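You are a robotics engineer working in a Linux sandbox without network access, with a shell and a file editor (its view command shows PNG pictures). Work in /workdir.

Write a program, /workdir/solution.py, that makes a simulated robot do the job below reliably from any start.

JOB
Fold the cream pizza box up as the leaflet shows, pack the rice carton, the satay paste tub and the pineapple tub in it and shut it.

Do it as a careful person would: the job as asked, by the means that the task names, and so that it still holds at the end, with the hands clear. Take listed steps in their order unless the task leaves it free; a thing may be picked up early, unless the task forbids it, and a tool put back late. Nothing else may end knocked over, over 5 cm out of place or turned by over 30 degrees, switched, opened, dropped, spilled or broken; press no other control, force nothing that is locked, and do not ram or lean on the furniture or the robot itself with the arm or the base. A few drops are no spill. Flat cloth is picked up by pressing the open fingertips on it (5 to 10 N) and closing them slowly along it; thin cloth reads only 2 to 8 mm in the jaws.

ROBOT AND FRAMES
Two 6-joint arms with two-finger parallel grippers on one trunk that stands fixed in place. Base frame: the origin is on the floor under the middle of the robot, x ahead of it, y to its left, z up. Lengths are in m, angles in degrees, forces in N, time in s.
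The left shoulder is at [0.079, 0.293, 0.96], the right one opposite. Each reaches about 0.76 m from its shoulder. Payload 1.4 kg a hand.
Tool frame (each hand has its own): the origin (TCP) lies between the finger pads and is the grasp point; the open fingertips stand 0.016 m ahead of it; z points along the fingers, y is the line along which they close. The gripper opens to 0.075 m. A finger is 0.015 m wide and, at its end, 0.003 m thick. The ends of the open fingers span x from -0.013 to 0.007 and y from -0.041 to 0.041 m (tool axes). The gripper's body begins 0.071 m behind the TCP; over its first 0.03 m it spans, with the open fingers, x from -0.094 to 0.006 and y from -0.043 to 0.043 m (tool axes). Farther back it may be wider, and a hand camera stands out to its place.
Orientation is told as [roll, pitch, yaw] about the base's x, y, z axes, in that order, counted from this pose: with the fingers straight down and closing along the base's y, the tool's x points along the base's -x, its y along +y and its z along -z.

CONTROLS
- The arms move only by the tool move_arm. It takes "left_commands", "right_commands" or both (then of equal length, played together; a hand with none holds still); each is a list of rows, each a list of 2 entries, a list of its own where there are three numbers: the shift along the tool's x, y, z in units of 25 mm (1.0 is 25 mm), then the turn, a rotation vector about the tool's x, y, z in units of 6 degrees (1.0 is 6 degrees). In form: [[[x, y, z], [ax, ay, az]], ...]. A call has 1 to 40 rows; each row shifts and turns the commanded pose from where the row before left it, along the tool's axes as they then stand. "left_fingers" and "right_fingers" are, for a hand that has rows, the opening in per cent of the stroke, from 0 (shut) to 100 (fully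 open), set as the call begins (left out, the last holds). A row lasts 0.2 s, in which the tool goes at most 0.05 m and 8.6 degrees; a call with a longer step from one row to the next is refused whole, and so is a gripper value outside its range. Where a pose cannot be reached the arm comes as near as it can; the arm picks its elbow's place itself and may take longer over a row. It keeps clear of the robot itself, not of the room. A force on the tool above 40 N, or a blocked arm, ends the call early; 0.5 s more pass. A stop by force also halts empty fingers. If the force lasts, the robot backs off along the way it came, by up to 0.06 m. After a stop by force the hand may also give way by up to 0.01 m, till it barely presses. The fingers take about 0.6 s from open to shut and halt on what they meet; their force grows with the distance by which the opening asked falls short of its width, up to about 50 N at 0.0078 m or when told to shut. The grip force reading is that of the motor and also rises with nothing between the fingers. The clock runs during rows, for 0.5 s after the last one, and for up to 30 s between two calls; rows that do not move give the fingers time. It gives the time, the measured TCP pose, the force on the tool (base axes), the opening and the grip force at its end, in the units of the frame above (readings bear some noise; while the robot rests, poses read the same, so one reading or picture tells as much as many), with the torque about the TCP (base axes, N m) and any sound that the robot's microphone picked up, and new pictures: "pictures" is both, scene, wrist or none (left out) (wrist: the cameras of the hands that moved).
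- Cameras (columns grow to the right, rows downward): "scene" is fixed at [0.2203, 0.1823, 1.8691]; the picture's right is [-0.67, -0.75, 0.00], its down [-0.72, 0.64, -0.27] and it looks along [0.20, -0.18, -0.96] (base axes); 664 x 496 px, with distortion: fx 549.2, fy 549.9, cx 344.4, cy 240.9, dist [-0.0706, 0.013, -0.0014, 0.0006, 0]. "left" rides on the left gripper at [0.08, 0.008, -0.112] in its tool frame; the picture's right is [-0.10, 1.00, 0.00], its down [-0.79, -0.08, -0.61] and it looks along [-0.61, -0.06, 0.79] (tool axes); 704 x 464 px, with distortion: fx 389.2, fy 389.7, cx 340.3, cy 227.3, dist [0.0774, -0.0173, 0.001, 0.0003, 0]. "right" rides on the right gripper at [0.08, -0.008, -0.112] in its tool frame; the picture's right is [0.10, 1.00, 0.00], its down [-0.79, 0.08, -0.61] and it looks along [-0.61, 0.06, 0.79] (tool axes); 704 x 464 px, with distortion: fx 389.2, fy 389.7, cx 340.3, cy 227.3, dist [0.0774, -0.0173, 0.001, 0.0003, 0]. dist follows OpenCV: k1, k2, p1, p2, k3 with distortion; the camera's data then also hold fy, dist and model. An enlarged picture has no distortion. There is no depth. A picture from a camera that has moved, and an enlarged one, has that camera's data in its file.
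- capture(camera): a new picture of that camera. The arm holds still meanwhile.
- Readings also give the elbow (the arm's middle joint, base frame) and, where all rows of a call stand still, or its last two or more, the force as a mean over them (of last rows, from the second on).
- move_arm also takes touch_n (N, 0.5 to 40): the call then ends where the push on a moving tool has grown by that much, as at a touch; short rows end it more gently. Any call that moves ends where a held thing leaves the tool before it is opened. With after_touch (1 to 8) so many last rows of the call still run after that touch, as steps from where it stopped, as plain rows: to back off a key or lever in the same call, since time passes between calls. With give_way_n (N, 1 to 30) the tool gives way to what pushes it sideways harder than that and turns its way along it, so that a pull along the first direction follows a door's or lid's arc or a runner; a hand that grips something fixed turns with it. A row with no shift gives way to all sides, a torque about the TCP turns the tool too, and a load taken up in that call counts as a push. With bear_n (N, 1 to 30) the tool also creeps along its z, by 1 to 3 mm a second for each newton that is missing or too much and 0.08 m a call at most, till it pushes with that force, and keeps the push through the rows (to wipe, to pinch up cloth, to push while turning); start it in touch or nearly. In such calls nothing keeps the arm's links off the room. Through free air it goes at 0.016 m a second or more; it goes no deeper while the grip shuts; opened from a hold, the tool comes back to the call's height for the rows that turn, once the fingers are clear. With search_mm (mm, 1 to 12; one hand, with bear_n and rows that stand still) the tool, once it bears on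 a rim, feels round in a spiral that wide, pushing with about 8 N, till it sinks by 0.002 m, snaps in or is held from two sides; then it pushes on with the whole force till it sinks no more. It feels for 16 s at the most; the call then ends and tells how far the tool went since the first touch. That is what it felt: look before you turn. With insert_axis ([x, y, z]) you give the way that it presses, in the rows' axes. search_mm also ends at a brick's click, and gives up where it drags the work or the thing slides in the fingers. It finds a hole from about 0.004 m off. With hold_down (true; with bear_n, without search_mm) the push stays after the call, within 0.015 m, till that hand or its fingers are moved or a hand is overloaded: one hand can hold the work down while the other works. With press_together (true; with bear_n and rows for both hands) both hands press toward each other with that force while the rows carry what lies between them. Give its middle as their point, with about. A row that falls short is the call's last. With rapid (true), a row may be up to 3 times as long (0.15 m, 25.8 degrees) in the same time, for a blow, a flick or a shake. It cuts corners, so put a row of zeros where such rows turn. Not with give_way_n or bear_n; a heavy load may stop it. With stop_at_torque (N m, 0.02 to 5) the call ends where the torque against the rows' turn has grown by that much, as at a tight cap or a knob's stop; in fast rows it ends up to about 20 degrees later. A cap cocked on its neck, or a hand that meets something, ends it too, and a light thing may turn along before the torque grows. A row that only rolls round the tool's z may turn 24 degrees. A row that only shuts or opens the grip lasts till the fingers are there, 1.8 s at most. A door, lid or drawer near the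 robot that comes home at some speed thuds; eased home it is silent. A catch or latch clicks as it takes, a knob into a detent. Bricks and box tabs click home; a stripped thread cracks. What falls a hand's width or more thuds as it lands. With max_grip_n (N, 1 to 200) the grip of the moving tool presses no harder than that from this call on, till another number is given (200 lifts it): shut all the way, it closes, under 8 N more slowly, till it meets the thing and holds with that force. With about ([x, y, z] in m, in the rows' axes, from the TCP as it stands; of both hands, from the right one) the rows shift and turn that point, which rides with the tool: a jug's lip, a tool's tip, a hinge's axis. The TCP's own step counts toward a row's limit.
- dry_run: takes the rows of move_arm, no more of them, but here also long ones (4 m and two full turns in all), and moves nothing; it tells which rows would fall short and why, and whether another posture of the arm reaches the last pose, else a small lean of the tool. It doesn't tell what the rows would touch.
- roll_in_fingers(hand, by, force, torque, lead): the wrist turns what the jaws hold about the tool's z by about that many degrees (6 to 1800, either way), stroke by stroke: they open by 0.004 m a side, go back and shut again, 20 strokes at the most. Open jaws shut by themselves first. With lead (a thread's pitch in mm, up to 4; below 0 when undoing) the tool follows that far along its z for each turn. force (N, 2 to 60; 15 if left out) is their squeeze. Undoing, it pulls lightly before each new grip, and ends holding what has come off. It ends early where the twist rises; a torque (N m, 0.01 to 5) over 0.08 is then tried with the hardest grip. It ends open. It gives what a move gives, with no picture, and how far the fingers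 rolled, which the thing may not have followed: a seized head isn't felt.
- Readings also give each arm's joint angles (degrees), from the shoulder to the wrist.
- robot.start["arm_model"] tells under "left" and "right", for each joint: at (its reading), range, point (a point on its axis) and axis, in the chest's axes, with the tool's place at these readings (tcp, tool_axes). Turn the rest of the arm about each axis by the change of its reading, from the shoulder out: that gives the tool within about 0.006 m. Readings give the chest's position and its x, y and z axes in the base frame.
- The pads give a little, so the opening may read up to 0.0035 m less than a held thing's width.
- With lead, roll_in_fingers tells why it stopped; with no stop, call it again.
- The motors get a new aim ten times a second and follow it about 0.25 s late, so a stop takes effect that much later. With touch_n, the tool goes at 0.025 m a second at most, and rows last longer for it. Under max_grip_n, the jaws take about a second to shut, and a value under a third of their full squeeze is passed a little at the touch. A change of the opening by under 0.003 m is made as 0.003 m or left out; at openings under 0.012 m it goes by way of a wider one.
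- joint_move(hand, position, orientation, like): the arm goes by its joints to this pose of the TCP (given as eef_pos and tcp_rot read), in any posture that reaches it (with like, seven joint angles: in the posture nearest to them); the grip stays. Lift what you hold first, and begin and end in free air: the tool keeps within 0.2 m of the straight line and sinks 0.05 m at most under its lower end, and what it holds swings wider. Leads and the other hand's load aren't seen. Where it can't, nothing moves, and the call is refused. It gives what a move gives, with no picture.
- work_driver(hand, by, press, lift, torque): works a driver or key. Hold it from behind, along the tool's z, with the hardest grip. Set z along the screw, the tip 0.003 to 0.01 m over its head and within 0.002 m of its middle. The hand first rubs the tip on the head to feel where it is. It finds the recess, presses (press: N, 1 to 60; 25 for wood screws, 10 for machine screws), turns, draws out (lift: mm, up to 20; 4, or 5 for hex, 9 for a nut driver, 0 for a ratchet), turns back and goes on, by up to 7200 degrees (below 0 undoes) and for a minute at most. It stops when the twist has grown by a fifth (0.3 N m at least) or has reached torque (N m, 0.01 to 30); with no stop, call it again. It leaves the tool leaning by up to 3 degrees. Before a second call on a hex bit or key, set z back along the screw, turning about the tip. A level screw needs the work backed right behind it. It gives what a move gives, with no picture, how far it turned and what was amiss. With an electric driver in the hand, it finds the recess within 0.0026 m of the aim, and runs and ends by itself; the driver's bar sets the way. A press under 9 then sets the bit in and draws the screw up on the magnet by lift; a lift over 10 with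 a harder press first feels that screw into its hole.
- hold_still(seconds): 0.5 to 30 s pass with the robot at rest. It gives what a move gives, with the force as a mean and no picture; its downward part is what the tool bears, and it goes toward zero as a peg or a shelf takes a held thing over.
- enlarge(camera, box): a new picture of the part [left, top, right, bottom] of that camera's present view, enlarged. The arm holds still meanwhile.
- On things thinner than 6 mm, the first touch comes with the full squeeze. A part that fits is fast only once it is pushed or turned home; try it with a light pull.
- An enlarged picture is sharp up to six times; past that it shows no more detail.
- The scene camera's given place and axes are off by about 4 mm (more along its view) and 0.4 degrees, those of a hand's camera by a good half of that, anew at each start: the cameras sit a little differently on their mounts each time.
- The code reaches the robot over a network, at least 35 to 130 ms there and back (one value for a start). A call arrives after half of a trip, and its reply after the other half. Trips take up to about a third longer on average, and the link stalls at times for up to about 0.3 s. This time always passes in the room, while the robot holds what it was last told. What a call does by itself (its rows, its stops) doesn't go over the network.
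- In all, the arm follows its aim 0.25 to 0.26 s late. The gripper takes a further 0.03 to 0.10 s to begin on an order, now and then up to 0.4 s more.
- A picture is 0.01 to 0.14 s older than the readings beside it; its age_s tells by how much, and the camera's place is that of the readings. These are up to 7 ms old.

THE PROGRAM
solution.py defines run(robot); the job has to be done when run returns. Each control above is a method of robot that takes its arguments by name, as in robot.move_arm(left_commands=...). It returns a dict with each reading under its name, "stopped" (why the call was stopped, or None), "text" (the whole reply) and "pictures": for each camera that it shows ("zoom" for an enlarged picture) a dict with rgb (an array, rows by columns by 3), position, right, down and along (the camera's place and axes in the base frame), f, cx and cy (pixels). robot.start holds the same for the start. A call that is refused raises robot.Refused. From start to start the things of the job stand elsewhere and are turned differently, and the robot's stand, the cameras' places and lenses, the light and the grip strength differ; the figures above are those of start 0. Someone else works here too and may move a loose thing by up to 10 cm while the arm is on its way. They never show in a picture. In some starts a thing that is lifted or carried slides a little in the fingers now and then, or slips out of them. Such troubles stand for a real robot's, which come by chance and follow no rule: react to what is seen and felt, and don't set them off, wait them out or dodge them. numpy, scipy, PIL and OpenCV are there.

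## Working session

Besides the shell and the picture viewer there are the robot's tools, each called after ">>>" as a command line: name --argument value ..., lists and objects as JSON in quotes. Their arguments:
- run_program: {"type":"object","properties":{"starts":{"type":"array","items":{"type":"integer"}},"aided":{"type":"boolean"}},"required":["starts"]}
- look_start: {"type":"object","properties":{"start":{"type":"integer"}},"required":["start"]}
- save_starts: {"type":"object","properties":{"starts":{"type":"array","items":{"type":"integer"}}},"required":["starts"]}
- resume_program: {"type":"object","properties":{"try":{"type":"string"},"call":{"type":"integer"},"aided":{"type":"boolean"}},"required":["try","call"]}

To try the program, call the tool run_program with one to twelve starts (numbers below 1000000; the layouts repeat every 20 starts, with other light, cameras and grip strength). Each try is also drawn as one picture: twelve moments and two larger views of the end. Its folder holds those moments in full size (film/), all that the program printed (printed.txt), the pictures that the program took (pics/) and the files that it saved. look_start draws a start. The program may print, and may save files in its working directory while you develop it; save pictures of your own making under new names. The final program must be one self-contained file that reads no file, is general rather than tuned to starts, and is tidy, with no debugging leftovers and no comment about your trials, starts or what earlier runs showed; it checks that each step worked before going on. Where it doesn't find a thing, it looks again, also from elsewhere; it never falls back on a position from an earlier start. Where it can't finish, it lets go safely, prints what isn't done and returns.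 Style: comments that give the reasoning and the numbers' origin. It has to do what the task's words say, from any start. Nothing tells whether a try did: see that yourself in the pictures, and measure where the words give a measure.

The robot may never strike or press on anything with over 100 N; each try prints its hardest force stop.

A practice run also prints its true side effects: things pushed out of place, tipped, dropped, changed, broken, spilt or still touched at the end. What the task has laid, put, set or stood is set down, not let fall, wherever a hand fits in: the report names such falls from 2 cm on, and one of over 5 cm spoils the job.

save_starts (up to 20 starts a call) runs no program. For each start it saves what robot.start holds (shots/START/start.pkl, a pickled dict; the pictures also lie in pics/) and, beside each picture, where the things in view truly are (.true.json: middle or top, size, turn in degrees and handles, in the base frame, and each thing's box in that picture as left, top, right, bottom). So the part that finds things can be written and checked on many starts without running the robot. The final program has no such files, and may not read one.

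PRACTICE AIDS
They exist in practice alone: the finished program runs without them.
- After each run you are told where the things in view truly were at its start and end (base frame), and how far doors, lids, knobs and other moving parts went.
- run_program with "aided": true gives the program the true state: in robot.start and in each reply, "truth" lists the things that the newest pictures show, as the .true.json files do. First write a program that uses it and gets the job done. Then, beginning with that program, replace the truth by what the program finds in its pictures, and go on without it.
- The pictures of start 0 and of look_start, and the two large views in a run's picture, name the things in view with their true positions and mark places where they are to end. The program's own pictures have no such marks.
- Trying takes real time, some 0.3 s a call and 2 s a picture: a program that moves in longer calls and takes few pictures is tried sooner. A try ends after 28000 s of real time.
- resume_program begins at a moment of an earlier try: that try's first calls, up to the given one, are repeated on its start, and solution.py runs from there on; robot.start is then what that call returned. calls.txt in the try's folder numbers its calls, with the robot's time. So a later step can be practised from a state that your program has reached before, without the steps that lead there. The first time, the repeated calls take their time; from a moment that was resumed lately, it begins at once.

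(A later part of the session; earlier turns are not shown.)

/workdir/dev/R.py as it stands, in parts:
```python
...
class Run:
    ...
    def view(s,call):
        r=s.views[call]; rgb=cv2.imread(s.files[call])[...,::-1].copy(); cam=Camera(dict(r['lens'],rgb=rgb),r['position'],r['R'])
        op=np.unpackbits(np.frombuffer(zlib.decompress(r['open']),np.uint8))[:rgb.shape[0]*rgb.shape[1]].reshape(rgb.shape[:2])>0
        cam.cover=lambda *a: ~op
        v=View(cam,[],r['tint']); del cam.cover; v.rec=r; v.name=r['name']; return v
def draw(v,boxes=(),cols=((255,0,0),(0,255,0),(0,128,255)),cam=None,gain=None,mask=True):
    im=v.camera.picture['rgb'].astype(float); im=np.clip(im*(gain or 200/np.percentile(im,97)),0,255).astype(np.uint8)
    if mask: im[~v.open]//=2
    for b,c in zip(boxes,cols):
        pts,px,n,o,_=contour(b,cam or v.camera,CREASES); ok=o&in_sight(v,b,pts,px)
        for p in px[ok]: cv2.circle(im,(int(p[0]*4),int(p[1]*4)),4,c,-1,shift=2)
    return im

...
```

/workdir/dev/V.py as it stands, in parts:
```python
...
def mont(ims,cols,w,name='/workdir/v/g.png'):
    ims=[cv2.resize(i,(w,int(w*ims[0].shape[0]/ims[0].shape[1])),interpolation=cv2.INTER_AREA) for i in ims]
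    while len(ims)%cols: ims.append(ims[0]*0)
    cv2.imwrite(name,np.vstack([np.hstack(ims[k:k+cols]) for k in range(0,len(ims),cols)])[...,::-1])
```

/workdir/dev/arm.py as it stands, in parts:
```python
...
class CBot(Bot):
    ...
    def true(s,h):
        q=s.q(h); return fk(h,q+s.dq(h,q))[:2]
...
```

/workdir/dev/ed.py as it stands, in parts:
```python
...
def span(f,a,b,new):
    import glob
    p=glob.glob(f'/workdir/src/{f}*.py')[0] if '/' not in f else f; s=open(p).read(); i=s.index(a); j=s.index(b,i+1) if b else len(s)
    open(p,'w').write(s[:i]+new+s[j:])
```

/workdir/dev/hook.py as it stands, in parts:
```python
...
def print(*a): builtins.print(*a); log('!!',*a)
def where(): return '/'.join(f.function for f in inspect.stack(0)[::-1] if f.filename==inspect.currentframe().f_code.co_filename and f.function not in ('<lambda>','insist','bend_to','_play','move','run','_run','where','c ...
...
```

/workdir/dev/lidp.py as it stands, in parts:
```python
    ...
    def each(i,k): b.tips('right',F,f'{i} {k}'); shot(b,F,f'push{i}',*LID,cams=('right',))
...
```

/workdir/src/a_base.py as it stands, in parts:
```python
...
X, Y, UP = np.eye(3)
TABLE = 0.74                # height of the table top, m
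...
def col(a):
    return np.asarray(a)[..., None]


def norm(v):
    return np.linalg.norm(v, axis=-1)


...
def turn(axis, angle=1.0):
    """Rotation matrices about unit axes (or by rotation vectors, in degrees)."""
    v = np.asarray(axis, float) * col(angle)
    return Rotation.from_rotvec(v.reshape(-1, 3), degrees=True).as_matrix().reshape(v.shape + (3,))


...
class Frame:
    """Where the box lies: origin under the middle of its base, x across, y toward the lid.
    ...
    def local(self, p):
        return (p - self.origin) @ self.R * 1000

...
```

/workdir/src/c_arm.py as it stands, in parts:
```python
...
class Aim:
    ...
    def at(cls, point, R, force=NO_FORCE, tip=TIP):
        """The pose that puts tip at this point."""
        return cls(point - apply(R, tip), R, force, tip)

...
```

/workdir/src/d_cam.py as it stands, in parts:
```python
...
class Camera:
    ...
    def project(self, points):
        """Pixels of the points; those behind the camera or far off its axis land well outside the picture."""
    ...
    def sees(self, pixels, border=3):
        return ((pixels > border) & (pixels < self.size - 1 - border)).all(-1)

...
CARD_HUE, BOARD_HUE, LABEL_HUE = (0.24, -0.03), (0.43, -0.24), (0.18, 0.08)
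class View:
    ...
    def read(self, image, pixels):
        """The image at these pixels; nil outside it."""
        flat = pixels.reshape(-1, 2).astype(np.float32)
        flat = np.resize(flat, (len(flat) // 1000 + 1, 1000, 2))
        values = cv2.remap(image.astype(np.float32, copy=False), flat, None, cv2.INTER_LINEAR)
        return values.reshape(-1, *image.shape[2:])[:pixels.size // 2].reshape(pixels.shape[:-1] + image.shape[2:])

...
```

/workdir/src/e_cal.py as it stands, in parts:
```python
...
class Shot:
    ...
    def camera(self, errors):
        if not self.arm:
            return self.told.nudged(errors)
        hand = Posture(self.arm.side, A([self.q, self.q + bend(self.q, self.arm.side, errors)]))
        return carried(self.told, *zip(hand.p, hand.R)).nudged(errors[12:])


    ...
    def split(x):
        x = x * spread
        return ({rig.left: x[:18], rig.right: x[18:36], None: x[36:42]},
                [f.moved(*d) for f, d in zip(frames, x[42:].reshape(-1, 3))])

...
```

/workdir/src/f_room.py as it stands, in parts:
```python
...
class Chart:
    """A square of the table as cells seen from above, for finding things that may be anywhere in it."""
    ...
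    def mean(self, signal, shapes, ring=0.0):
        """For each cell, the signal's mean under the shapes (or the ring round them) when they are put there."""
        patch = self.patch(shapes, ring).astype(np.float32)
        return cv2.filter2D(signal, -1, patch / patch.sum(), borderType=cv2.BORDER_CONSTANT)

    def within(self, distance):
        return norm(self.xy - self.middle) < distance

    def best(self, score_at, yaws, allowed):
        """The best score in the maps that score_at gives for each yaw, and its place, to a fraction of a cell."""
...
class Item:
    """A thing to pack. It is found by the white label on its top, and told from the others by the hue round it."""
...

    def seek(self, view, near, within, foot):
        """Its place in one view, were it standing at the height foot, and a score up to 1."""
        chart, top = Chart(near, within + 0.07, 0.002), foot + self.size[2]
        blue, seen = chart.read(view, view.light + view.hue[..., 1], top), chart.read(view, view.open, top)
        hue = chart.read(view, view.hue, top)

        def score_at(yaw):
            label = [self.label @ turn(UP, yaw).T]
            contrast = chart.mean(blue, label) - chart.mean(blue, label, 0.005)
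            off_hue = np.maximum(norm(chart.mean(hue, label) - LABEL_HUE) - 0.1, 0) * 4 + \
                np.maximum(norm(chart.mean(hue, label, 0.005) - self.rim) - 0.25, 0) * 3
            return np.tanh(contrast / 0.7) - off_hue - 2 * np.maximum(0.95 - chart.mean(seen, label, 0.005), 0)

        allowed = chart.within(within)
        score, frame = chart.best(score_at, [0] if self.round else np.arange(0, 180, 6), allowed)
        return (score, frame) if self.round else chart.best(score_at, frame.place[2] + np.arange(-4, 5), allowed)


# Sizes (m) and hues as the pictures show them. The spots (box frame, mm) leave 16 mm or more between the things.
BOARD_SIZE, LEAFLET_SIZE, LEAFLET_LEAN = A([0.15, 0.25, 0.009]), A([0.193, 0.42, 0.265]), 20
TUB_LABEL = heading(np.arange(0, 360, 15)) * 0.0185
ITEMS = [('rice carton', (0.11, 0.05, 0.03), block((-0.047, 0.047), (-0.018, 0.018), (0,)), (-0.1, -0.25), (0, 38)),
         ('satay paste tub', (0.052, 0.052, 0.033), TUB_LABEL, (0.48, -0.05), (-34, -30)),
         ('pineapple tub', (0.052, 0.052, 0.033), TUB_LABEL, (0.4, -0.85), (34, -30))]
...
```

```bash
cd /workdir; cat src/d_cam.py; cat dev/R.py; cat /tmp/x1.py
```

```text
# ----------------------------------------------------------------------------------------------------- cameras

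class Camera:
    """A lens and its pose; the columns of R are the picture's right, down and line of sight."""

    def __init__(self, picture, position, R):
        self.picture, self.position, self.R = picture, position, R
        self.size = A(picture['rgb'].shape[1::-1])

    @classmethod
    def told(cls, picture):
        R = Rotation.from_matrix(A([picture['right'], picture['down'], picture['along']]).T).as_matrix()
        return cls(picture, A(picture['position'], float), R)

    def nudged(self, by):
        """Shifted (mm) and turned (degrees) in its own axes."""
        return Camera(self.picture, self.position + self.R @ by[:3] / 1000, self.R @ turn(by[3:]))

    def project(self, points):
        """Pixels of the points; those behind the camera or far off its axis land well outside the picture."""
        v, lens = (points - self.position) @ self.R, self.picture
        z = np.maximum(v[..., 2], 0.5 * np.hypot(v[..., 0], v[..., 1]) + 1e-6)
        x, y = v[..., 0] / z, v[..., 1] / z
        k1, k2, p1, p2, _ = lens.get('dist', np.zeros(5))
        r = x * x + y * y
        gain = 1 + k1 * r + k2 * r * r
        x, y = x * gain + 2 * p1 * x * y + p2 * (r + 2 * x * x), y * gain + p1 * (r + 2 * y * y) + 2 * p2 * x * y
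        return np.stack([lens['f'] * x + lens['cx'], lens.get('fy', lens['f']) * y + lens['cy']], -1)

    def sees(self, pixels, border=3):
        return ((pixels > border) & (pixels < self.size - 1 - border)).all(-1)

    def cover(self, solids, grow):
        """Mask of what these convex solids hide."""
        mask = np.zeros(self.size[::-1], np.uint8)
        for corners in solids:
            corners = corners[(corners - self.position) @ self.R[:, 2] > 0.01]
            if len(corners) > 2:
                cv2.fillConvexPoly(mask, cv2.convexHull(self.project(corners).astype(np.int32)), 1)
        return cv2.dilate(mask, np.ones((2 * grow + 1,) * 2, np.uint8)) > 0


def hand_solids(p, R, gap, parts=1):
    """Corner points of both fingers with their carriages, of the rail, and of the first parts of the palm."""
    finger = np.vstack([FINGER, block((-96, 13), (0, 31), (-45, -68))]) / 1000 + Y * gap / 2
    palm = [block((-94, 10), (-50, 50), (-66, -90))] + PALM[1:parts]
    return [p + v @ R.T for v in [finger, finger * [1, -1, 1]] + [v / 1000 for v in palm]]


TRUNK = block((-0.1, 0.165), (-0.45, 0.45), (0.8, 0.865))     # the plate that the arms stand on

# Hues as log(red/green), log(blue/green), counted from the table's own, which takes out a camera's colour cast.
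CARD_HUE, BOARD_HUE, LABEL_HUE = (0.24, -0.03), (0.43, -0.24), (0.18, 0.08)


class View:
    """A picture, sorted into table, card and the rest. solids is what of the robot may be in the way."""

    def __init__(self, camera, solids, tint=None):
        self.camera, self.open = camera, ~camera.cover(solids, 6)
        rgb = cv2.GaussianBlur(camera.picture['rgb'].astype(np.float32), (0, 0), 0.8) + 2
        hue = np.log(rgb[..., ::2] / rgb[..., 1:2])
        lit = self.open & (rgb[..., 1] > 22) & (rgb.max(-1) < 254)
        if tint is None:            # the table is the greenest large surface
            green = hue[lit & (abs(hue + 0.17) < 0.19).all(-1)]
            tint = np.median(green[green[:, 0] <= np.percentile(green[:, 0], 25)], 0) if len(green) else A([-.14, -.18])
        like = hue[lit & (abs(hue - tint) < 0.06).all(-1)]
        self.tint = np.median(like, 0) if len(like) > 5000 else tint
        self.hue, self.light = hue - self.tint, np.log(rgb[..., 1])
        red, blue = np.moveaxis(self.hue, -1, 0)
        self.table = lit & (abs(red) < 0.11) & (abs(blue) < 0.14)
        self.card = lit & (red > 0.15) & (red < 0.38) & (blue < 0.02) & (blue > -0.25)
        # Red beyond the table's share is nil on the table, sunlit or shaded, and mixes linearly across an edge.
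        beyond = (rgb[..., 0] * np.exp(-self.tint[0]) - rgb[..., 1]) / np.expm1(CARD_HUE[0])
        self.rise = self._slope(beyond) / cv2.GaussianBlur(rgb[..., 1], (0, 0), 5)[..., None]
        self.shade = self._slope(self.light)

    @staticmethod
    def _slope(image):
        return np.stack([cv2.Sobel(image.astype(np.float32), cv2.CV_32F, *d, scale=1 / 8) for d in ((1, 0), (0, 1))], -1)

    def like(self, hue, within):
        return self.open & (norm(self.hue - hue) < within)

    def read(self, image, pixels):
        """The image at these pixels; nil outside it."""
        flat = pixels.reshape(-1, 2).astype(np.float32)
        flat = np.resize(flat, (len(flat) // 1000 + 1, 1000, 2))
        values = cv2.remap(image.astype(np.float32, copy=False), flat, None, cv2.INTER_LINEAR)
        return values.reshape(-1, *image.shape[2:])[:pixels.size // 2].reshape(pixels.shape[:-1] + image.shape[2:])

    def edge(self, pixels, normals):
        """How clearly card ends at these pixels against the table, and how clearly the shade changes there."""
        against_table = -dot(self.read(self.rise, pixels), normals) * self.read(self.table, pixels + 4 * normals)
        return np.maximum(against_table, 0) / 0.12, abs(dot(self.read(self.shade, pixels), normals)) / 0.07


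def contour(box, camera, names):
    """The named panels' edges as this camera sees them: points, pixels, outward normals in the picture, whether
    each is an outline (a crease is one only where both its panels lie to the same side), and its panel."""
    parts = []
    for name in names:
        flat, inward, crease = EDGES[name]
        (R, o), parent = box.placed(name), box.placed(PANELS[name].parent)[0]
        points = o[..., None, :] + flat @ np.swapaxes(R, -1, -2) / 1000
        own, beside = inward @ np.swapaxes(R, -1, -2), -inward @ np.swapaxes(parent, -1, -2)
        face, sight = R[..., None, :, 2], unit(points - camera.position)
        out = unit(np.cross(np.cross(own, face), sight))
        out *= -col(np.sign(dot(out, own)))
        outline = ~crease | (dot(out, beside) < -0.15)
        # A cut face that looks up is lit and counts as card; one that looks sideways is nearly black and does not.
        counted = np.where(dot(own, sight) > 0, np.clip(0.25 - own[..., 2], 0, 1), 1)
        points = points + np.where(col(crease), out, face * col(np.sign(dot(out, face)) * (2 * counted - 1))) * CARD / 2000
        parts.append(np.broadcast_arrays(points, out, col(outline), col([CREASES.index(name)] * len(flat))))
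    shape = np.broadcast_shapes(*(p[0].shape[:-2] for p in parts))
    points, out, outline, panel = (np.concatenate([np.broadcast_to(v, shape + v.shape[-2:]) for v in column], -2)
                                   for column in zip(*parts))
    pixels = camera.project(points)
    return points, pixels, unit(camera.project(points + out / 1000) - pixels + 1e-9), outline[..., 0], panel[..., 0]


def in_sight(view, box, points, pixels, names=PANELS):
    seen = view.camera.sees(pixels, 6) & (view.read(view.open, pixels) > 0.5) & (points[..., 2] > TABLE - 0.003)
    seen[seen] = ~box.hides(view.camera.position, points[seen], names)
    return seen


def support(views, box, names, still):
    """How well the pictures bear out the named panels: about 1 for each edge point that is where the box has it,
    below 0 where there is no edge or bare table; still is the box whose other panels may hide them. Also
    returns how many points were in sight."""
    score = count = 0
    for view in views:
        points, pixels, normals, outline, _ = contour(box, view.camera, names)
        seen = outline & in_sight(view, still, points, pixels, [n for n in PANELS if box is still or n not in names])
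        colour, shade = view.edge(pixels, normals)
        bare = view.read(view.table, pixels - 3 * normals) * view.read(view.table, pixels - normals)
        found = np.maximum(np.minimum(colour, 1), 0.8 * np.minimum(shade, 1) * (1 - bare))
        score, count = score + (seen * (found - 0.35 - 0.5 * bare)).sum(-1), count + seen.sum(-1)
    return score, count


def agreement(views, box, names=CREASES):
    """The share of these panels' edges in sight that the pictures show; too few of them tell nothing against it."""
    score, count = support(views, box, names, box)
    return (score + 3) / (count + 10) + 0.35


def scan(views, box, ranges, without=()):
    """Tries all angles of one crease, or of two in a row, within the ranges given, and keeps the best. Where the
    pictures leave it open, those that the box has now are preferred. The panels in without are not looked at."""
    names, values = [n for n in family(next(iter(ranges))) if n not in without], []
    for name, (low, high) in ranges.items():        # steps that move the farthest edge by 2.5 mm for each crease
        panel = PANELS[name]
        lever = max(norm(np.cross(PANELS[n].points - panel.pivot, panel.axis)).max() for n in family(name))
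        values.append(steps(low, high, np.degrees((1.5 + len(ranges)) / lever)))
    tried = dict(zip(ranges, grid(*values)))
    score = np.concatenate([support(views, box.bent({n: v[i:i + 200] for n, v in tried.items()}), names, box)[0]
                            for i in range(0, len(tried[names[0]]), 200)])
    score += sum(5 * np.exp(-((v - box[name]) / 12) ** 2) for name, v in tried.items())
    return box.bent({name: v[score.argmax()] for name, v in tried.items()})


def refine(views, box, free, place, slack, reaches=(5, 3, 2, 2), shades=True, names=CREASES):
    """Gauss-Newton fit of the box's edges to the pictures'.

    free: the creases that may turn, with the spread (degrees) of their prior; place: that of x, y, yaw and tilt;
    slack: that of each camera's pose (mm, degrees). reaches: how far (pixels) edges are sought, round by round.
    Returns the box, the cameras, the number of edge points that fit, and the information matrix.
    """
    spread = np.r_[list(free.values()), place, np.tile(np.repeat(slack, 3), len(views))] + 1e-9
    first, n, x = box, len(free), np.zeros(len(spread))
    cameras = [view.camera for view in views]
    for reach in reaches:
        rows, misses = [], []
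        for k, (view, camera) in enumerate(zip(views, cameras)):
            points, pixels, normals, outline, panel = contour(box, camera, names)
            seen = outline & view.camera.sees(pixels, 6) & (view.read(view.open, pixels) > 0.5)
            seen[seen] = ~box.hides(camera.position, points[seen])
            points, pixels, normals, panel = points[seen], pixels[seen], normals[seen], panel[seen]
            offsets = np.arange(-reach - 1.5, reach + 1.6, 0.5)
            colour, shade = view.edge(pixels[:, None] + normals[:, None] * col(offsets), normals[:, None])
            strength = np.where(col(colour.max(1, initial=0) > 0.6), colour, shade * shades)
            best = (np.minimum(strength, 2 + strength / 5) * np.exp(-(offsets / (reach + 1)) ** 2)).argmax(1)
            peak = strength ** 4 * (abs(offsets - col(offsets[best])) < 1.6)
            found = strength[np.arange(len(best)), best] > 0.6
            pull = np.stack([dot(camera.project(points + d * 1e-4) - pixels, normals) for d in np.eye(3)], -1) * 1e4

            def swing(axis, through):       # pixels per degree
                return np.radians(dot(pull, np.cross(axis, points - through)))

            J = np.zeros((len(points), len(x)))
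            for i, name in enumerate(free):
                J[:, i] = swing(box.along(name, PANELS[name].axis), box.at(name, PANELS[name].pivot)) * \
                    np.isin(panel, [CREASES.index(m) for m in family(name)])
            J[:, n:n + 4] = np.c_[pull[:, :2], swing(UP, box.frame.origin), swing(box.frame.ex, box.frame.at(0, -88, 0))]
            J[:, n + 4 + 6 * k:][:, :6] = -np.c_[pull @ camera.R / 1000, A([swing(a, camera.position)
                                                                           for a in camera.R.T]).T]
            rows.append(J[found])
            misses.append(dot(peak[found], offsets) / peak[found].sum(1))
        J, miss, change = np.vstack(rows) * spread, np.concatenate(misses), np.zeros(len(x))
        for _ in range(4):      # neighbouring points err alike, so each counts as if good to 1.5 pixels only
            weight = 1 / (1 + ((miss - J @ change) / (0.3 * reach)) ** 2) / max(1.5, reach / 2) ** 2
            information = J.T @ (J * col(weight))
            change = np.linalg.solve(information + np.eye(len(x)), J.T @ (weight * miss) - x / spread)
        x = x + change * spread
        box = Box(Frame(*first.frame.place + x[n:n + 4]), first.angles).bent({m: first[m] + d for m, d in zip(free, x)})
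        cameras = [view.camera.nudged(d) for view, d in zip(views, x[n + 4:].reshape(-1, 6))]
    return box, cameras, int((abs(miss - J @ change) < 1).sum()), information / np.outer(spread, spread)


# All that the creases can do. The front wall's two upper ones are 7 mm apart, so that only their sum shows.
RANGES = [{name: (-5, 110)} for name in ('side-', 'side+')] + \
    [{name: (-45, 125)} for name in CREASES if 'ear' in name] + \
    [{'front': (-3, 95), 'inner': (-50, 125)}, {'back': (-3, 93), 'lid': (-5, 97)}] + \
    [{name: (-15, 125)} for name in ('wing-', 'wing+', 'flap')]


def fit_box(views, box, ranges):
    """The box fitted to the pictures: first its place, by the panels that have not been bent, then the others."""
    tilt, open_ones = 2 * bool(box.frame.place[3]), [family(next(iter(each))) for each in ranges]
    sure = [name for name in CREASES if not any(name in names for names in open_ones)]
    box = refine(views, box, {}, (0.01, 0.01, 3, tilt), (0.5, 0.1), (12, 8, 5, 3), names=sure)[0]
    for k, each in enumerate(ranges):
        box = scan(views, box, each, sum(open_ones[k + 1:], []))
    return refine(views, box, dict.fromkeys(CREASES, 4), (0.003, 0.003, 1, tilt), (1.2, 0.25))[0]


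def mended(views, box):
    """The box with any panel that the pictures do not bear out put where they have it."""
    for ranges in RANGES:
        names = family(next(iter(ranges)))
        if agreement(views, box, names) < 0.4:
            other = fit_box(views, scan(views, box, ranges), [])
            if support(views, other, CREASES, other)[0] > support(views, box, CREASES, box)[0] + 15:
                box = other
    return box
# offline access to recorded runs
exec(open('/workdir/dev/V.py').read()); exec(open('/workdir/dev/lay.py').read())
import zlib
def unplain(b): return b and Box(Frame(*b[0]),b[1])
class Run:
    def __init__(s,name):
        s.dir=glob.glob(f'/workdir/runs/{name}*')[0]; s.name=s.dir.split('/')[-1]; s.recs=[]; f=open(s.dir+'/rec.pkl','rb')
        while True:
            try: s.recs.append(pickle.load(f))
            except EOFError: break
        s.views={r['call']:r for r in s.recs if r['kind']=='view'}; s.tracks=[r for r in s.recs if r['kind']=='track']
        s.files={}
        pics=sorted((p for p in glob.glob(s.dir+'/pics/*.png') if not os.path.basename(p).startswith('000')),key=lambda p:int(os.path.basename(p).split('_')[0]))
        seq=[r for r in s.recs if r['kind']=='view' or r['kind']=='move' and r.get('film')]
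        for p,r in zip(pics[-len(seq):],seq):
            if r['kind']=='view': s.files[r['call']]=p
    def view(s,call):
        r=s.views[call]; rgb=cv2.imread(s.files[call])[...,::-1].copy(); cam=Camera(dict(r['lens'],rgb=rgb),r['position'],r['R'])
        op=np.unpackbits(np.frombuffer(zlib.decompress(r['open']),np.uint8))[:rgb.shape[0]*rgb.shape[1]].reshape(rgb.shape[:2])>0
        cam.cover=lambda *a: ~op
        v=View(cam,[],r['tint']); del cam.cover; v.rec=r; v.name=r['name']; return v
def draw(v,boxes=(),cols=((255,0,0),(0,255,0),(0,128,255)),cam=None,gain=None,mask=True):
    im=v.camera.picture['rgb'].astype(float); im=np.clip(im*(gain or 200/np.percentile(im,97)),0,255).astype(np.uint8)
    if mask: im[~v.open]//=2
    for b,c in zip(boxes,cols):
        pts,px,n,o,_=contour(b,cam or v.camera,CREASES); ok=o&in_sight(v,b,pts,px)
        for p in px[ok]: cv2.circle(im,(int(p[0]*4),int(p[1]*4)),4,c,-1,shift=2)
    return im

import io
class Un(pickle.Unpickler):
    def persistent_load(s,i): return globals()[i[1]] if i[0]=='c' else s.robot if i[0]=='robot' else np.broadcast_to(np.uint8(0),i[1])
def state(run,call,robot=None):
    r=[x for x in run.recs if x['kind']=='state' and x['call']==call][-1]; u=Un(io.BytesIO(zlib.decompress(r['data']))); u.robot=robot; return u.load()[0]

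class _Arm:
    def __init__(s,name): s.name=name; s.side=SIDE[name]
def calibrated(run,call,errors):
    """a view taken with zero errors, under the errors found afterwards"""
    v=run.view(call); s=Shot.__new__(Shot); s.told=v.camera; s.q=v.rec['q']; s.arm=_Arm(v.name) if v.name in SIDE else None
    v.camera=s.camera(errors[{'left':0,'right':1}.get(v.name,2)]); return v
def room_views(r):
    cal=[x for x in r.recs if x['kind']=='cal'][0]
    first=[calibrated(r,c,cal['errors']) for c in r.views if c<=cal['call'] and 'calibrate' in r.views[c]['tag']]
    return cal,first,[r.view(c) for c in r.views if 'find_room' in r.views[c]['tag']]
def fold_tray(bench):
    bend_to(bench, 'top', 42, 35, curl_front)
    insist(bench, 'locking the front wall', lambda: lock_front(bench),
           lambda: min(bench.box[name] for name in family('front')) > 78)
STAGES[2]=fold_tray
```

```bash
cd /workdir; ls runs | tail -42 | tr '\n' ' '; du -sh runs; cat dev/ed.py; cat dev/lay.py | cut -c1-200 | head -30; python3 - <<'E'
import json,glob,collections
c=collections.Counter()
for p in glob.glob('shots/*/pics/*scene*.true.json'):
    t=json.load(open(p)); t=t['things'] if isinstance(t,dict) else t
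    for x in t:
        if 'pizza' not in x['name']: c[x['name']]+=1
print(c)
E
```

```text
061_start5 062_start14 062_start5 063_start13 064_start13 065_start0 065_start5 066_start0 067_start0 068_start0 069_start0 070_start0 071_start0 072_start0 073_start0 074_start0 075_start0 076_start0 077_start0 078_start0 079_start0 080_start0 081_start0 082_start0 083_start0 084_start0 085_start0 086_start0 087_start0 088_start0 089_start11 089_start13 089_start18 089_start19 089_start2 089_start3 089_start6 089_start9 090_start13 091_start13 092_start13 093_start13 3.6G	runs
def sub(f,*pairs):
    import glob
    p=glob.glob(f'/workdir/src/{f}*.py')[0] if '/' not in f else f; s=open(p).read()
    for a,b in zip(pairs[::2],pairs[1::2]):
        assert s.count(a)>=1,('missing',a[:70]); s=s.replace(a,b)
    open(p,'w').write(s)
def span(f,a,b,new):
    import glob
    p=glob.glob(f'/workdir/src/{f}*.py')[0] if '/' not in f else f; s=open(p).read(); i=s.index(a); j=s.index(b,i+1) if b else len(s)
    open(p,'w').write(s[:i]+new+s[j:])
LAY={0:(.303,(.697,.247),(.762,-.175)),1:(.17,(.615,.24),(.675,-.175)),2:(.16,(.53,.21),(.575,-.206)),3:(.244,(.628,.378),(.612,-.05)),4:(.19,(.59,.28),(.531,-.131)),5:(.297,(.69,.181),(.8,-.22)),6:(.
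def truth0(s):
    T={}
    for c in ('scene','left','right'):
        t=json.load(open(f'/workdir/shots/{s}/pics/000_{c}.true.json')); t=t['things'] if isinstance(t,dict) else t
        for x in t: T[x['name']]=x
    return T
BOARD={0:(.489,-.174,-34),1:(.375,-.138,-127),2:(.364,-.222,89),3:(.455,-.117,86),4:(.323,-.188,-75),5:(.488,-.268,-66),6:(.344,-.106,139),7:(.428,-.134,-138),8:(.421,-.142,156),9:(.296,-.184,132),10:
BLANK={0:(.525,.201,5),1:(.347,.187,35),2:(.286,.045,-3),3:(.443,.187,-1),4:(.346,.159,-24),5:(.455,.017,31),6:(.266,.206,28),7:(.481,.209,27),8:(.403,.192,30),9:(.286,.176,-17),10:(.329,.076,18),11:(
Counter({'rice carton': 20, 'satay paste tub': 20, 'pineapple tub': 20, 'rice kit board': 14})
```

```bash
cd /workdir; cat src/j_tray.py | sed -n '/^CURL/,$p'; sed -n '/^class Arm/,$p' src/c_arm.py
```

```text
CURL = [(-112, 84, 3, 1, 0, 8), (-84, 84, 3, 0, 0, 0), (-70, 81, 4, -1, 0, 0), (-59, 77, 4.5, -2, 0, 0),
        (-52, 70, 3.5, -4, 0, 0), (-51, 62, 1, -6, 0, 0), (-55, 54, -1, -7, 0, 0), (-58, 45, -2, -8, 0, 0)]
UNCURL = [(-62, 62, 0, -2, 0, 0), (-80, 76, 0, 0, 0, 0), (-112, 84, 0, 0, 0, 0)]
OPEN_HOOK = [(-116, 80, 0, 0, 56, 0), (-90, 78, 0, 0, 56, 0), (-72, 72, 1, -1, 56, 0), (-57, 61, 1, -2, 56, 0),
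             (-52, 51, 1, -3, 56, 0), (-49, 42, 1, -5, 51, 0)]
LOW_HOOK = [(-90, 55, 0, 0, 56, 24), (-78, 53, 0, -2, 56, 24), (-64, 51, 1, -2, 56, 24), (-46, 44, 2, -3, 56, 24),
            (-48, 40, 2, -4, 47, 12)]
LOCK = [(-50, 36, 0, -5, 41, 0), (-54, 32, 0, -6, 35, 0), (-58, 24, 0, -6, 30, 0), (-62, 15, 0, -4, 26, 0)]


def hook(box):
    """How far the inner wall is turned over against the front wall."""
    return box['top'] + box['inner']


def plan_curl(bench, box):
    """The shut fingers first point under the strip's edge, and come upright as it rises."""
    rise = steps(min(box['front'], 55), 62, 9)
    push = np.minimum((rise - rise[0]) / 4, 3)
    start = np.c_[-87 - 95 * cosd(rise), 95 * sind(rise) - 11, push, push / 2, 0 * rise, np.interp(rise, (30, 62), (28, 16))]
    return plan_push(bench, box, np.vstack([start, CURL, UNCURL]))


def curl_front(bench):
    way, hold = planned(bench, plan_curl)
    arm, curl, uncurl = way.arm, -len(CURL + UNCURL), -len(UNCURL)
    with held_down(bench, hold):
        bench.approach(way)
        arm.move(way.aims[0].off(-0.02 * bench.box.frame.ey))
        arm.settle()
        arm.move(*way.aims[:curl + 1], step=0.005)
        arm.lead(way.aims[curl + 1:uncurl], most=10, stuck=0.011)
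        bench.rig.wait(3)
        arm.move(*way.aims[uncurl:], way.exit, step=0.015)
    bench.look({'front': (5, 54, 75), 'top': (-5, 52, 85)})


def lock_front(bench):
    path = A((LOW_HOOK if hook(bench.box) > 88 else OPEN_HOOK) + LOCK, float)
    way, hold = planned(bench, plan_push, path)
    arm, clicks = way.arm, bench.rig.clicks
    with held_down(bench, hold):
        bench.approach(way)
        arm.move(way.aims[0])
        arm.settle()
        for aim, opening in zip(way.aims[1:], path[1:, 4] / 1000):
            if opening < 0.04 and arm.now().point[2] > TABLE + 0.044:       # the outer finger would land on the wall
                break
            if abs(opening - arm.read('finger_gap')) > 0.003:
                arm.grip(opening, aim, rest=0, max_grip_n=30)
            arm.lead([aim], tries=2, most=17)
        if arm.now().point[2] < TABLE + 0.027:
            seat_inner_wall(bench, arm, way.aims[-1])
        arm.move(arm.now().off(0.02 * UP), way.exit, step=0.015)
    if bench.rig.clicks > clicks:
        bench.box = bench.box.bent(TRAY)
        bench.look({'front': (40, 90, 95)})
    else:
        bench.look({'front': (0, 55, 95), 'inner': (-30, 35, 130)})


def seat_inner_wall(bench, arm, last):
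    """The inner wall's tabs scrape over the base, so the fingers rise as they shut. Under a push from above and an
    easing grip it then creeps till the tabs find their slots; a fingertip on the wall's top seats it fully."""
    frame, clicks = bench.box.frame, bench.rig.clicks
    pinch = Aim(last.p + 0.003 * UP - frame.ey * (82 + frame.local(last.p)[1]) / 1000, last.R)
    for lift in (2, 5, 8):
        arm.grip(0.024, pinch.off(0.005 * frame.ey - 0.006 * UP), max_grip_n=200)
        if arm.grip(0.0, pinch.off(force=lift * UP), 5) < 0.0115:       # the double wall reads 9 mm
            break
    else:
        arm.grip(0.03, pinch)
        return
    for push, squeezes in ((14, (18, 13, 10, 7, 4)), (22, (30, 18, 13, 10, 7, 4))):
        for squeeze in squeezes:
            arm.grip(0.0, pinch.off(force=-push * UP), 4, max_grip_n=squeeze)
        if bench.rig.clicks > clicks:
            break
    arm.grip(0.03, pinch, max_grip_n=200)
    arm.move(pinch.off(0.05 * UP))
    if bench.rig.clicks > clicks:
        top = Aim.at(frame.at(frame.local(pinch.point)[0], -83, WALL + CARD), pinch.R)
        arm.grip(0.0, top.off(0.015 * UP))
        arm.settle(1)
        arm.move(top, top.off(force=-18 * UP), step=0.008, rest=3)
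        arm.move(top.off(0.02 * UP), step=0.015)


TRAY = dict.fromkeys(family('front') + family('side-') + family('side+'), 90.0)
class Arm:
    """One arm, led in true coordinates. It has no force sensor, but its joints are springs of known stiffness, so a
    push is made by commanding a pose beyond the contact."""

    def __init__(self, rig, name):
        self.rig, self.name, self.side = rig, name, SIDE[name]
        self.errors = np.zeros(18)      # see bend(); the last six are those of the camera's mount
        self.trim = np.zeros(6)         # what the joints' friction asks for at present
        self.command, self.in_step = self.read_pose(), False
        self.aim, self.busy = Aim(*self.command), False     # busy: it holds something and has to stay
        self.used, self.shunned = [], []    # postures in which it has begun this try of a step, and failed tries

    @property
    def other(self):
        return self.rig.right if self is self.rig.left else self.rig.left

    def read(self, what):
        return np.asarray(self.rig.reply[f'{self.name}_{what}'])

    def read_pose(self):
        return self.read('eef_pos'), Rotation.from_euler('xyz', self.read('tcp_rot'), degrees=True).as_matrix() @ DOWN

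    def joints(self):
        """The true joint angles."""
        q = ik(self.side, *self.read_pose())[0]
        return q + bend(q, self.side, self.errors)

    def now(self):
        posture = Posture(self.side, self.joints())
        return Aim(posture.p, posture.R, tip=self.aim.tip)

    def bodies(self):
        """Capsules of the arm as it stands and as it is commanded: move_arm keeps clear of both."""
        q = A([self.joints(), ik(self.side, *self.command)[0]])
        return Posture(self.side, q).capsules(self.read('finger_gap'))

    def as_read(self, q):
        return q - bend(q, self.side, self.errors)

    def order(self, aim):
        """The pose to command for an aim."""
        q = ik(self.side, aim.p, aim.R)[0]
        q = self.as_read(q) + self.trim + Posture(self.side, q).pull(aim.force, aim.tip)
        posture = Posture(self.side, np.clip(q, Q_MIN - 1.5, Q_MAX + 1.5))
        return posture.p, posture.R

    def move(self, *aims, opening=None, step=0.03, rest=0, **options):
        self.rig.move({self: aims}, {} if opening is None else {self: opening}, step, rest, **options)

    def push(self, aim, **options):
        """A move against card. Card that yields between the fingers is told as a lost hold and ends the call; that is
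        no mishap here, so the call is made again."""
        for _ in range(4):
            try:
                return self.move(aim, **options)
            except LostHold:
                if self.other.busy:
                    self.other.move(self.other.aim, step=0.02)

    def grip(self, opening, aim=None, rest=3, **options):
        """Sets the fingers and returns the opening reached."""
        self.push(aim or self.aim, opening=opening, step=0.01, rest=rest, **options)
        return float(self.read('finger_gap'))

    def settle(self, rounds=2, within=0.0008):
        """In free air: takes out what friction has left between the aim and the arm."""
        for _ in range(rounds):
            now = self.now()
            if norm(now.point - self.aim.point) < within and norm(turned(now.R, self.aim.R)) < 0.7:
                break
            self.trim = np.clip(self.trim + 0.8 * (ik(self.side, self.aim.p, self.aim.R)[0] - self.joints()), -2, 2)
            self.move(self.aim)

    def catch_up(self, most):
        """Advances the next command by what the tip lacks to its aim, as long as the push stays under most (N).
        Returns what it lacks."""
        aim = self.aim
        q = ik(self.side, aim.p, aim.R)[0]
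        posture, trim = Posture(self.side, q), self.trim + 0.7 * (q - self.joints())
        torques = STIFFNESS * np.radians(trim + posture.pull(aim.force, aim.tip))
        if norm(np.linalg.solve(posture.J.T, torques)[:3]) < max(most, norm(aim.force) + 3):
            self.trim = trim
        return norm(self.now().point - aim.point)

    def lead(self, aims, within=0.003, tries=3, most=14.0, stuck=1.0):
        """Through aims against a resistance that is only roughly known, till the tip lacks more than stuck to one.
        Returns what it lacks at the last."""
        resting = self.trim
        for aim in aims:
            aim = aim.off(aim.force * YIELD, aim.force)
            for _ in range(tries):
                while norm(self.order(aim)[0] - self.read('eef_pos')) > FARTHEST and norm(self.trim) > 0.5:
                    self.trim = 0.9 * self.trim
                self.push(aim, step=0.02)
                lack = self.catch_up(most)
                if lack < within:
                    break
            if lack > stuck:
                break
        self.trim = resting
        return lack

    def get_in_step(self):
        """Rows are relative, so the commanded pose has to be known exactly; joint_move sets it outright."""
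        self.command = p, R = self.read_pose()
        q = np.insert(ik(self.side, p, R)[0], 2, 0)
        rot = Rotation.from_matrix(R @ DOWN).as_euler('xyz', degrees=True)
        with suppress(self.rig.robot.Refused):      # too near the robot's body: it is tried again on the next way
            self.rig.reply = self.rig.robot.joint_move(hand=self.name, position=p.tolist(), orientation=rot.tolist(),
                                                       like=q.tolist())
            self.in_step = True


class Rig:
    """The robot: both arms, the last reply and what the microphone has heard."""

    def __init__(self, robot):
        self.robot, self.reply, self.clicks = robot, robot.start, 0
        self.left, self.right = self.arms = Arm(self, 'left'), Arm(self, 'right')

    def move(self, ways, openings, step=0.03, rest=0, **options):
        """Leads one arm or both through their aims, and lets rest more rows pass there."""
        poses = {}
        for arm, aims in ways.items():
            poses[arm] = [arm.command]
            for aim in aims:
                poses[arm] += line(poses[arm][-1], arm.order(aim), step)
            arm.aim = aims[-1]
        for arm, opening in openings.items():
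            options[arm.name + '_fingers'] = float(np.clip(opening / STROKE * 100, 0, 100))
        count = max(len(p) for p in poses.values()) - 1 + rest
        for first in range(0, count, 40):
            self._play({arm: (p + p[-1:] * count)[first + 1:min(first + 40, count) + 1] for arm, p in poses.items()},
                       options)

    def _play(self, poses, options):
        rows = {arm.name + '_commands': [[((q - p) @ R / 0.025).tolist(), (turned(R, Q) / 6).tolist()]
                                         for (p, R), (q, Q) in zip([arm.command] + way, way)]
                for arm, way in poses.items()}
        try:
            self.reply = self.robot.move_arm(**rows, **options)
        except self.robot.Refused as refusal:
            raise Setback(str(refusal)) from refusal
        text, stopped = self.reply['text'], self.reply['stopped']
        self.clicks += sum(row.count('click') for row in text.splitlines() if row.startswith('heard'))
        for arm, way in poses.items():
            arm.command = way[-1]
            arm.in_step &= arm.name + ' hand out of reach' not in text
        if stopped:     # a stop takes the push off both arms
            for arm in self.arms:
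                arm.command, arm.in_step = arm.read_pose(), False
            raise (LostHold if 'left the tool' in stopped else Setback)(stopped)
        for way, angle in re.findall(r'short by ([\d.]+) m and ([\d.]+) degrees', text):
            if float(way) > 0.005 or float(angle) > 4:      # less than that is within the joints' give
                raise OutOfReach('an arm fell short of its way')

    def wait(self, seconds):
        self.reply = self.robot.hold_still(seconds=seconds)
```

```bash
cd /workdir; cat > /tmp/e1.py <<'E'
exec(open('/workdir/dev/ed.py').read())
span('f_','    def seek(self, view, near','\n\n# Sizes (m) and hues','''    def seek(self, views, near, within, foot, others):
        """Its place, were it standing at the height foot and clear of the others, and a score up to 1. What a view
        does not show counts neither for nor against a place."""
        chart = Chart(near, within + 0.07, 0.002)
        layers = [chart.read(view, np.dstack([view.open, view.light + view.hue[..., 1], view.hue]) * col(view.open),
                             foot + self.size[2]) for view in views]

        def score_at(yaw):
            total = weights = 0
            for layer in layers:
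                sums = [chart.mean(layer, [self.label @ turn(UP, yaw).T], ring) for ring in (0, 0.005)]
                label, rim = (each[..., 1:] / np.maximum(each[..., :1], 0.05) for each in sums)
                off_hue = 4 * np.maximum(norm(label[..., 1:] - LABEL_HUE) - 0.1, 0) + \\
                    3 * np.maximum(norm(rim[..., 1:] - self.rim) - 0.25, 0)
                weight = np.clip((np.minimum(*sums)[..., 0] - 0.3) / 0.25, 0, 1)
                total += weight * np.maximum(np.tanh((label - rim)[..., 0] / 0.7) - off_hue, -0.2)
                weights += weight
            return total / np.maximum(weights, 1)

        allowed = chart.within(within)
        for other in others:
            allowed &= norm(chart.xy - other.frame.place[:2]) > 0.03
        score, frame = chart.best(score_at, [0] if self.round else np.arange(0, 180, 6), allowed)
        return (score, frame) if self.round else chart.best(score_at, frame.place[2] + np.arange(-4, 5), allowed)
''')
E
python3 /tmp/e1.py; cat dev/V.py | head -20; cat > /tmp/t4.py <<'E'
import sys; exec(open('/workdir/dev/R.py').read())
import time
for name in sys.argv[1:]:
    r=Run(name); items=[Item(*i) for i in ITEMS]
    for c,rec in r.views.items():
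        if not rec.get('items') or not any(w in rec['tag'] for w in ('pack','find_room')): continue
        v=r.view(c); out=[]
        for it in items:
            if it.name not in rec['items']: continue
            place,(foot,top),tilt,stamp=rec['items'][it.name]
            if stamp!=c or foot>TABLE+.015: continue
            F=Frame(*place); px=v.camera.project(F.at(1000*it.label)+UP*(top-TABLE)); seen=(v.camera.sees(px)&(v.read(v.open,px)>.5)).mean()
            if seen==0: continue
            s,f=it.seek([v],F.origin+[.011,-.007,0],.05,foot,[]); d=F.local(f.origin)
            out.append(f'{it.name[:4]} seen {seen:.1f} s {s:.2f} d {d[0]:.0f},{d[1]:.0f}'+('' if it.round else f',{(f.place[2]-place[2]+90)%180-90:.0f}'))
        if out: print(r.name,c,rec['name'][0],rec['tag'].split('/')[-2][:6],' | '.join(out))
E
python3 /tmp/t4.py 093 088 087 086 089_start11 089_start18 089_start19 089_start2 089_start3 089_start6 089_start9 2>&1 | tail -70
```

```text
import pickle,glob,time,sys,os,json
os.environ['OMP_NUM_THREADS']='1'
for _f in sorted(glob.glob('/workdir/src/[a-y]_*.py')): exec(compile(open(_f).read(),_f,'exec'))
np.set_printoptions(precision=3,suppress=True,linewidth=220)
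def mont(ims,cols,w,name='/workdir/v/g.png'):
    ims=[cv2.resize(i,(w,int(w*ims[0].shape[0]/ims[0].shape[1])),interpolation=cv2.INTER_AREA) for i in ims]
    while len(ims)%cols: ims.append(ims[0]*0)
    cv2.imwrite(name,np.vstack([np.hstack(ims[k:k+cols]) for k in range(0,len(ims),cols)])[...,::-1])
093_start13 903 r pack rice seen 0.5 s 0.84 d 3,2,-1 | pine seen 1.0 s 0.92 d 4,4
093_start13 922 r pack rice seen 0.5 s 0.86 d -6,-1,-0
093_start13 924 r pack sata seen 1.0 s 0.86 d 1,-0 | pine seen 0.8 s 0.82 d 2,-1
093_start13 933 r confir rice seen 0.8 s 0.87 d 8,1,1
093_start13 934 z confir rice seen 1.0 s 0.83 d -1,-0,-0
093_start13 943 r pack rice seen 0.5 s 0.90 d 7,-0,-0 | sata seen 1.0 s 0.76 d -1,0
093_start13 946 r pack pine seen 1.0 s 0.90 d 1,1
093_start13 955 r confir rice seen 0.5 s 0.89 d -6,3,1
093_start13 956 z confir rice seen 1.0 s 0.75 d -5,-0,-1 | sata seen 1.0 s 0.74 d -1,1
093_start13 965 r pack rice seen 0.5 s 0.87 d -5,2,-0 | pine seen 1.0 s 0.90 d 0,2
089_start11 37 r visit rice seen 0.5 s 0.57 d 19,1,1 | sata seen 0.9 s 0.84 d 0,4 | pine seen 1.0 s 0.92 d 1,3
089_start11 39 r visit rice seen 0.8 s 0.80 d 0,1,-0 | sata seen 1.0 s 0.76 d 4,11 | pine seen 1.0 s 0.29 d 6,7
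089_start18 39 r visit rice seen 0.2 s 0.36 d -12,2,3 | sata seen 0.9 s 0.76 d -9,6 | pine seen 1.0 s 0.73 d -10,2
089_start18 41 r visit rice seen 0.5 s 0.81 d 2,-7,0 | sata seen 1.0 s 0.83 d -1,-4 | pine seen 1.0 s 0.85 d -1,-6
089_start19 38 r visit rice seen 0.2 s 0.00 d -14,37,-84 | sata seen 1.0 s 0.83 d -3,4 | pine seen 1.0 s 0.86 d -3,4
089_start19 40 r visit rice seen 0.5 s 0.66 d -4,6,10 | sata seen 1.0 s 0.87 d -4,0
089_start19 42 r visit sata seen 1.0 s 0.82 d -4,3
089_start19 44 r visit rice seen 0.5 s 0.00 d -14,37,-84 | sata seen 1.0 s 0.88 d -3,2
089_start2 38 r visit rice seen 0.8 s 0.82 d -11,3,1 | sata seen 1.0 s 0.89 d -11,7 | pine seen 1.0 s 0.93 d -10,4
089_start2 40 r visit rice seen 0.8 s 0.80 d -4,4,-2 | sata seen 1.0 s 0.83 d 1,6 | pine seen 0.8 s 0.93 d -1,5
089_start2 42 r visit rice seen 0.5 s 0.78 d -9,3,3 | sata seen 1.0 s 0.91 d -7,7 | pine seen 1.0 s 0.95 d -8,6
089_start2 44 r visit rice seen 0.8 s 0.83 d -3,4,1 | sata seen 0.7 s 0.84 d -0,7 | pine seen 1.0 s 0.92 d -2,4
089_start3 37 r visit rice seen 1.0 s 0.82 d -2,1,1 | sata seen 1.0 s 0.82 d -3,4 | pine seen 1.0 s 0.86 d -2,2
089_start3 39 r visit rice seen 0.8 s 0.80 d -9,2,-0 | pine seen 1.0 s 0.89 d -9,3
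089_start3 41 r visit rice seen 1.0 s 0.81 d -3,1,1 | pine seen 1.0 s 0.87 d -4,2
089_start3 43 r visit rice seen 1.0 s 0.80 d -7,2,-0 | pine seen 0.8 s 0.89 d -7,3
089_start9 37 r visit sata seen 1.0 s 0.78 d -3,4 | pine seen 1.0 s 0.89 d -3,1
089_start9 39 r visit sata seen 1.0 s 0.82 d -2,2 | pine seen 0.7 s 0.80 d -4,-0
089_start9 41 r visit rice seen 0.2 s 0.00 d 20,34,45 | sata seen 1.0 s 0.85 d -6,9 | pine seen 0.3 s 0.00 d 20,34
089_start9 43 r visit sata seen 1.0 s 0.86 d -2,3 | pine seen 0.5 s 0.90 d -4,0
```

```bash
cd /workdir; cat > /tmp/t5.py <<'E'
import sys; exec(open('/workdir/dev/R.py').read())
ims=[]
for a in sys.argv[1:]:
    n,c=a.split(':'); r=Run(n); c=int(c); v=r.view(c); im=draw(v)
    for it in [Item(*i) for i in ITEMS]:
        place,(foot,top),tilt,stamp=v.rec['items'][it.name]; F=Frame(*place)
        px=v.camera.project(F.at(1000*it.label)+UP*(top-TABLE)); cv2.polylines(im,[cv2.convexHull(px.astype(np.int32))],True,(255,0,0),1)
    ims.append(cv2.resize(im,(704,464)))
mont(ims,2,704)
E
python3 /tmp/t5.py 093:903 093:922 093:943 093:956
```

```text
(no output)
```

View /workdir/v/g.png

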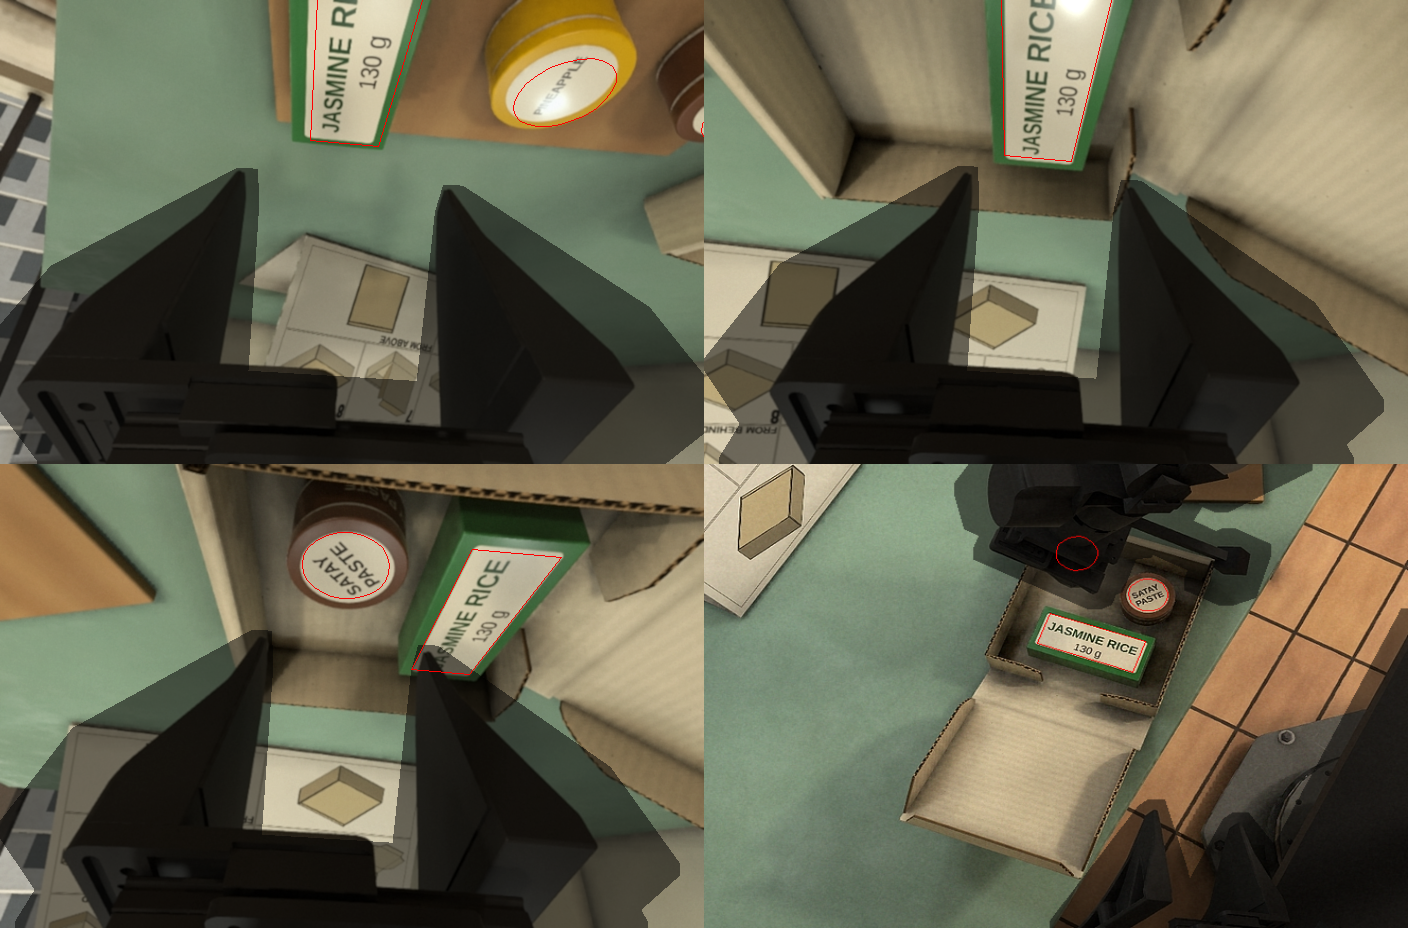

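```bash
cd /workdir; cat > /tmp/t6.py <<'E'
import sys; exec(open('/workdir/dev/R.py').read())
r=Run('093'); 
for c in (934,956):
    v=r.view(c)
    for it in [Item(*i) for i in ITEMS]:
        place,(foot,top),tilt,stamp=v.rec['items'][it.name]; F=Frame(*place)
        if foot>TABLE+.015: continue
        out=[]
        for ax in (0,1):
            t=np.arange(-60,60.1,.25); P=np.zeros((len(t),9,3)); P[...,ax]=t[:,None]; P[...,1-ax]=np.linspace(-6,6,9)
            b=v.read(v.light+v.hue[...,1],v.camera.project(F.at(P)+UP*(top-TABLE))); b=np.percentile(b,80,axis=1); g=np.gradient(b)
            lim=(35,54) if (ax==0 and not it.round) else (14,24)
            lo=t[np.where((t<-lim[0])&(t>-lim[1]),g,-9).argmax()]; hi=t[np.where((t>lim[0])&(t<lim[1]),-g,-9).argmax()]; out.append((lo,hi,hi-lo))
        print(c,it.name,out)
E
python3 /tmp/t6.py
```

```text
934 rice carton [(np.float64(-50.25), np.float64(49.25), np.float64(99.5)), (np.float64(-18.5), np.float64(18.0), np.float64(36.5))]
934 pineapple tub [(np.float64(-23.75), np.float64(14.25), np.float64(38.0)), (np.float64(-23.75), np.float64(14.25), np.float64(38.0))]
956 rice carton [(np.float64(-50.25), np.float64(49.25), np.float64(99.5)), (np.float64(-18.75), np.float64(18.0), np.float64(36.75))]
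956 satay paste tub [(np.float64(-21.5), np.float64(19.5), np.float64(41.0)), (np.float64(-19.5), np.float64(21.25), np.float64(40.75))]
```

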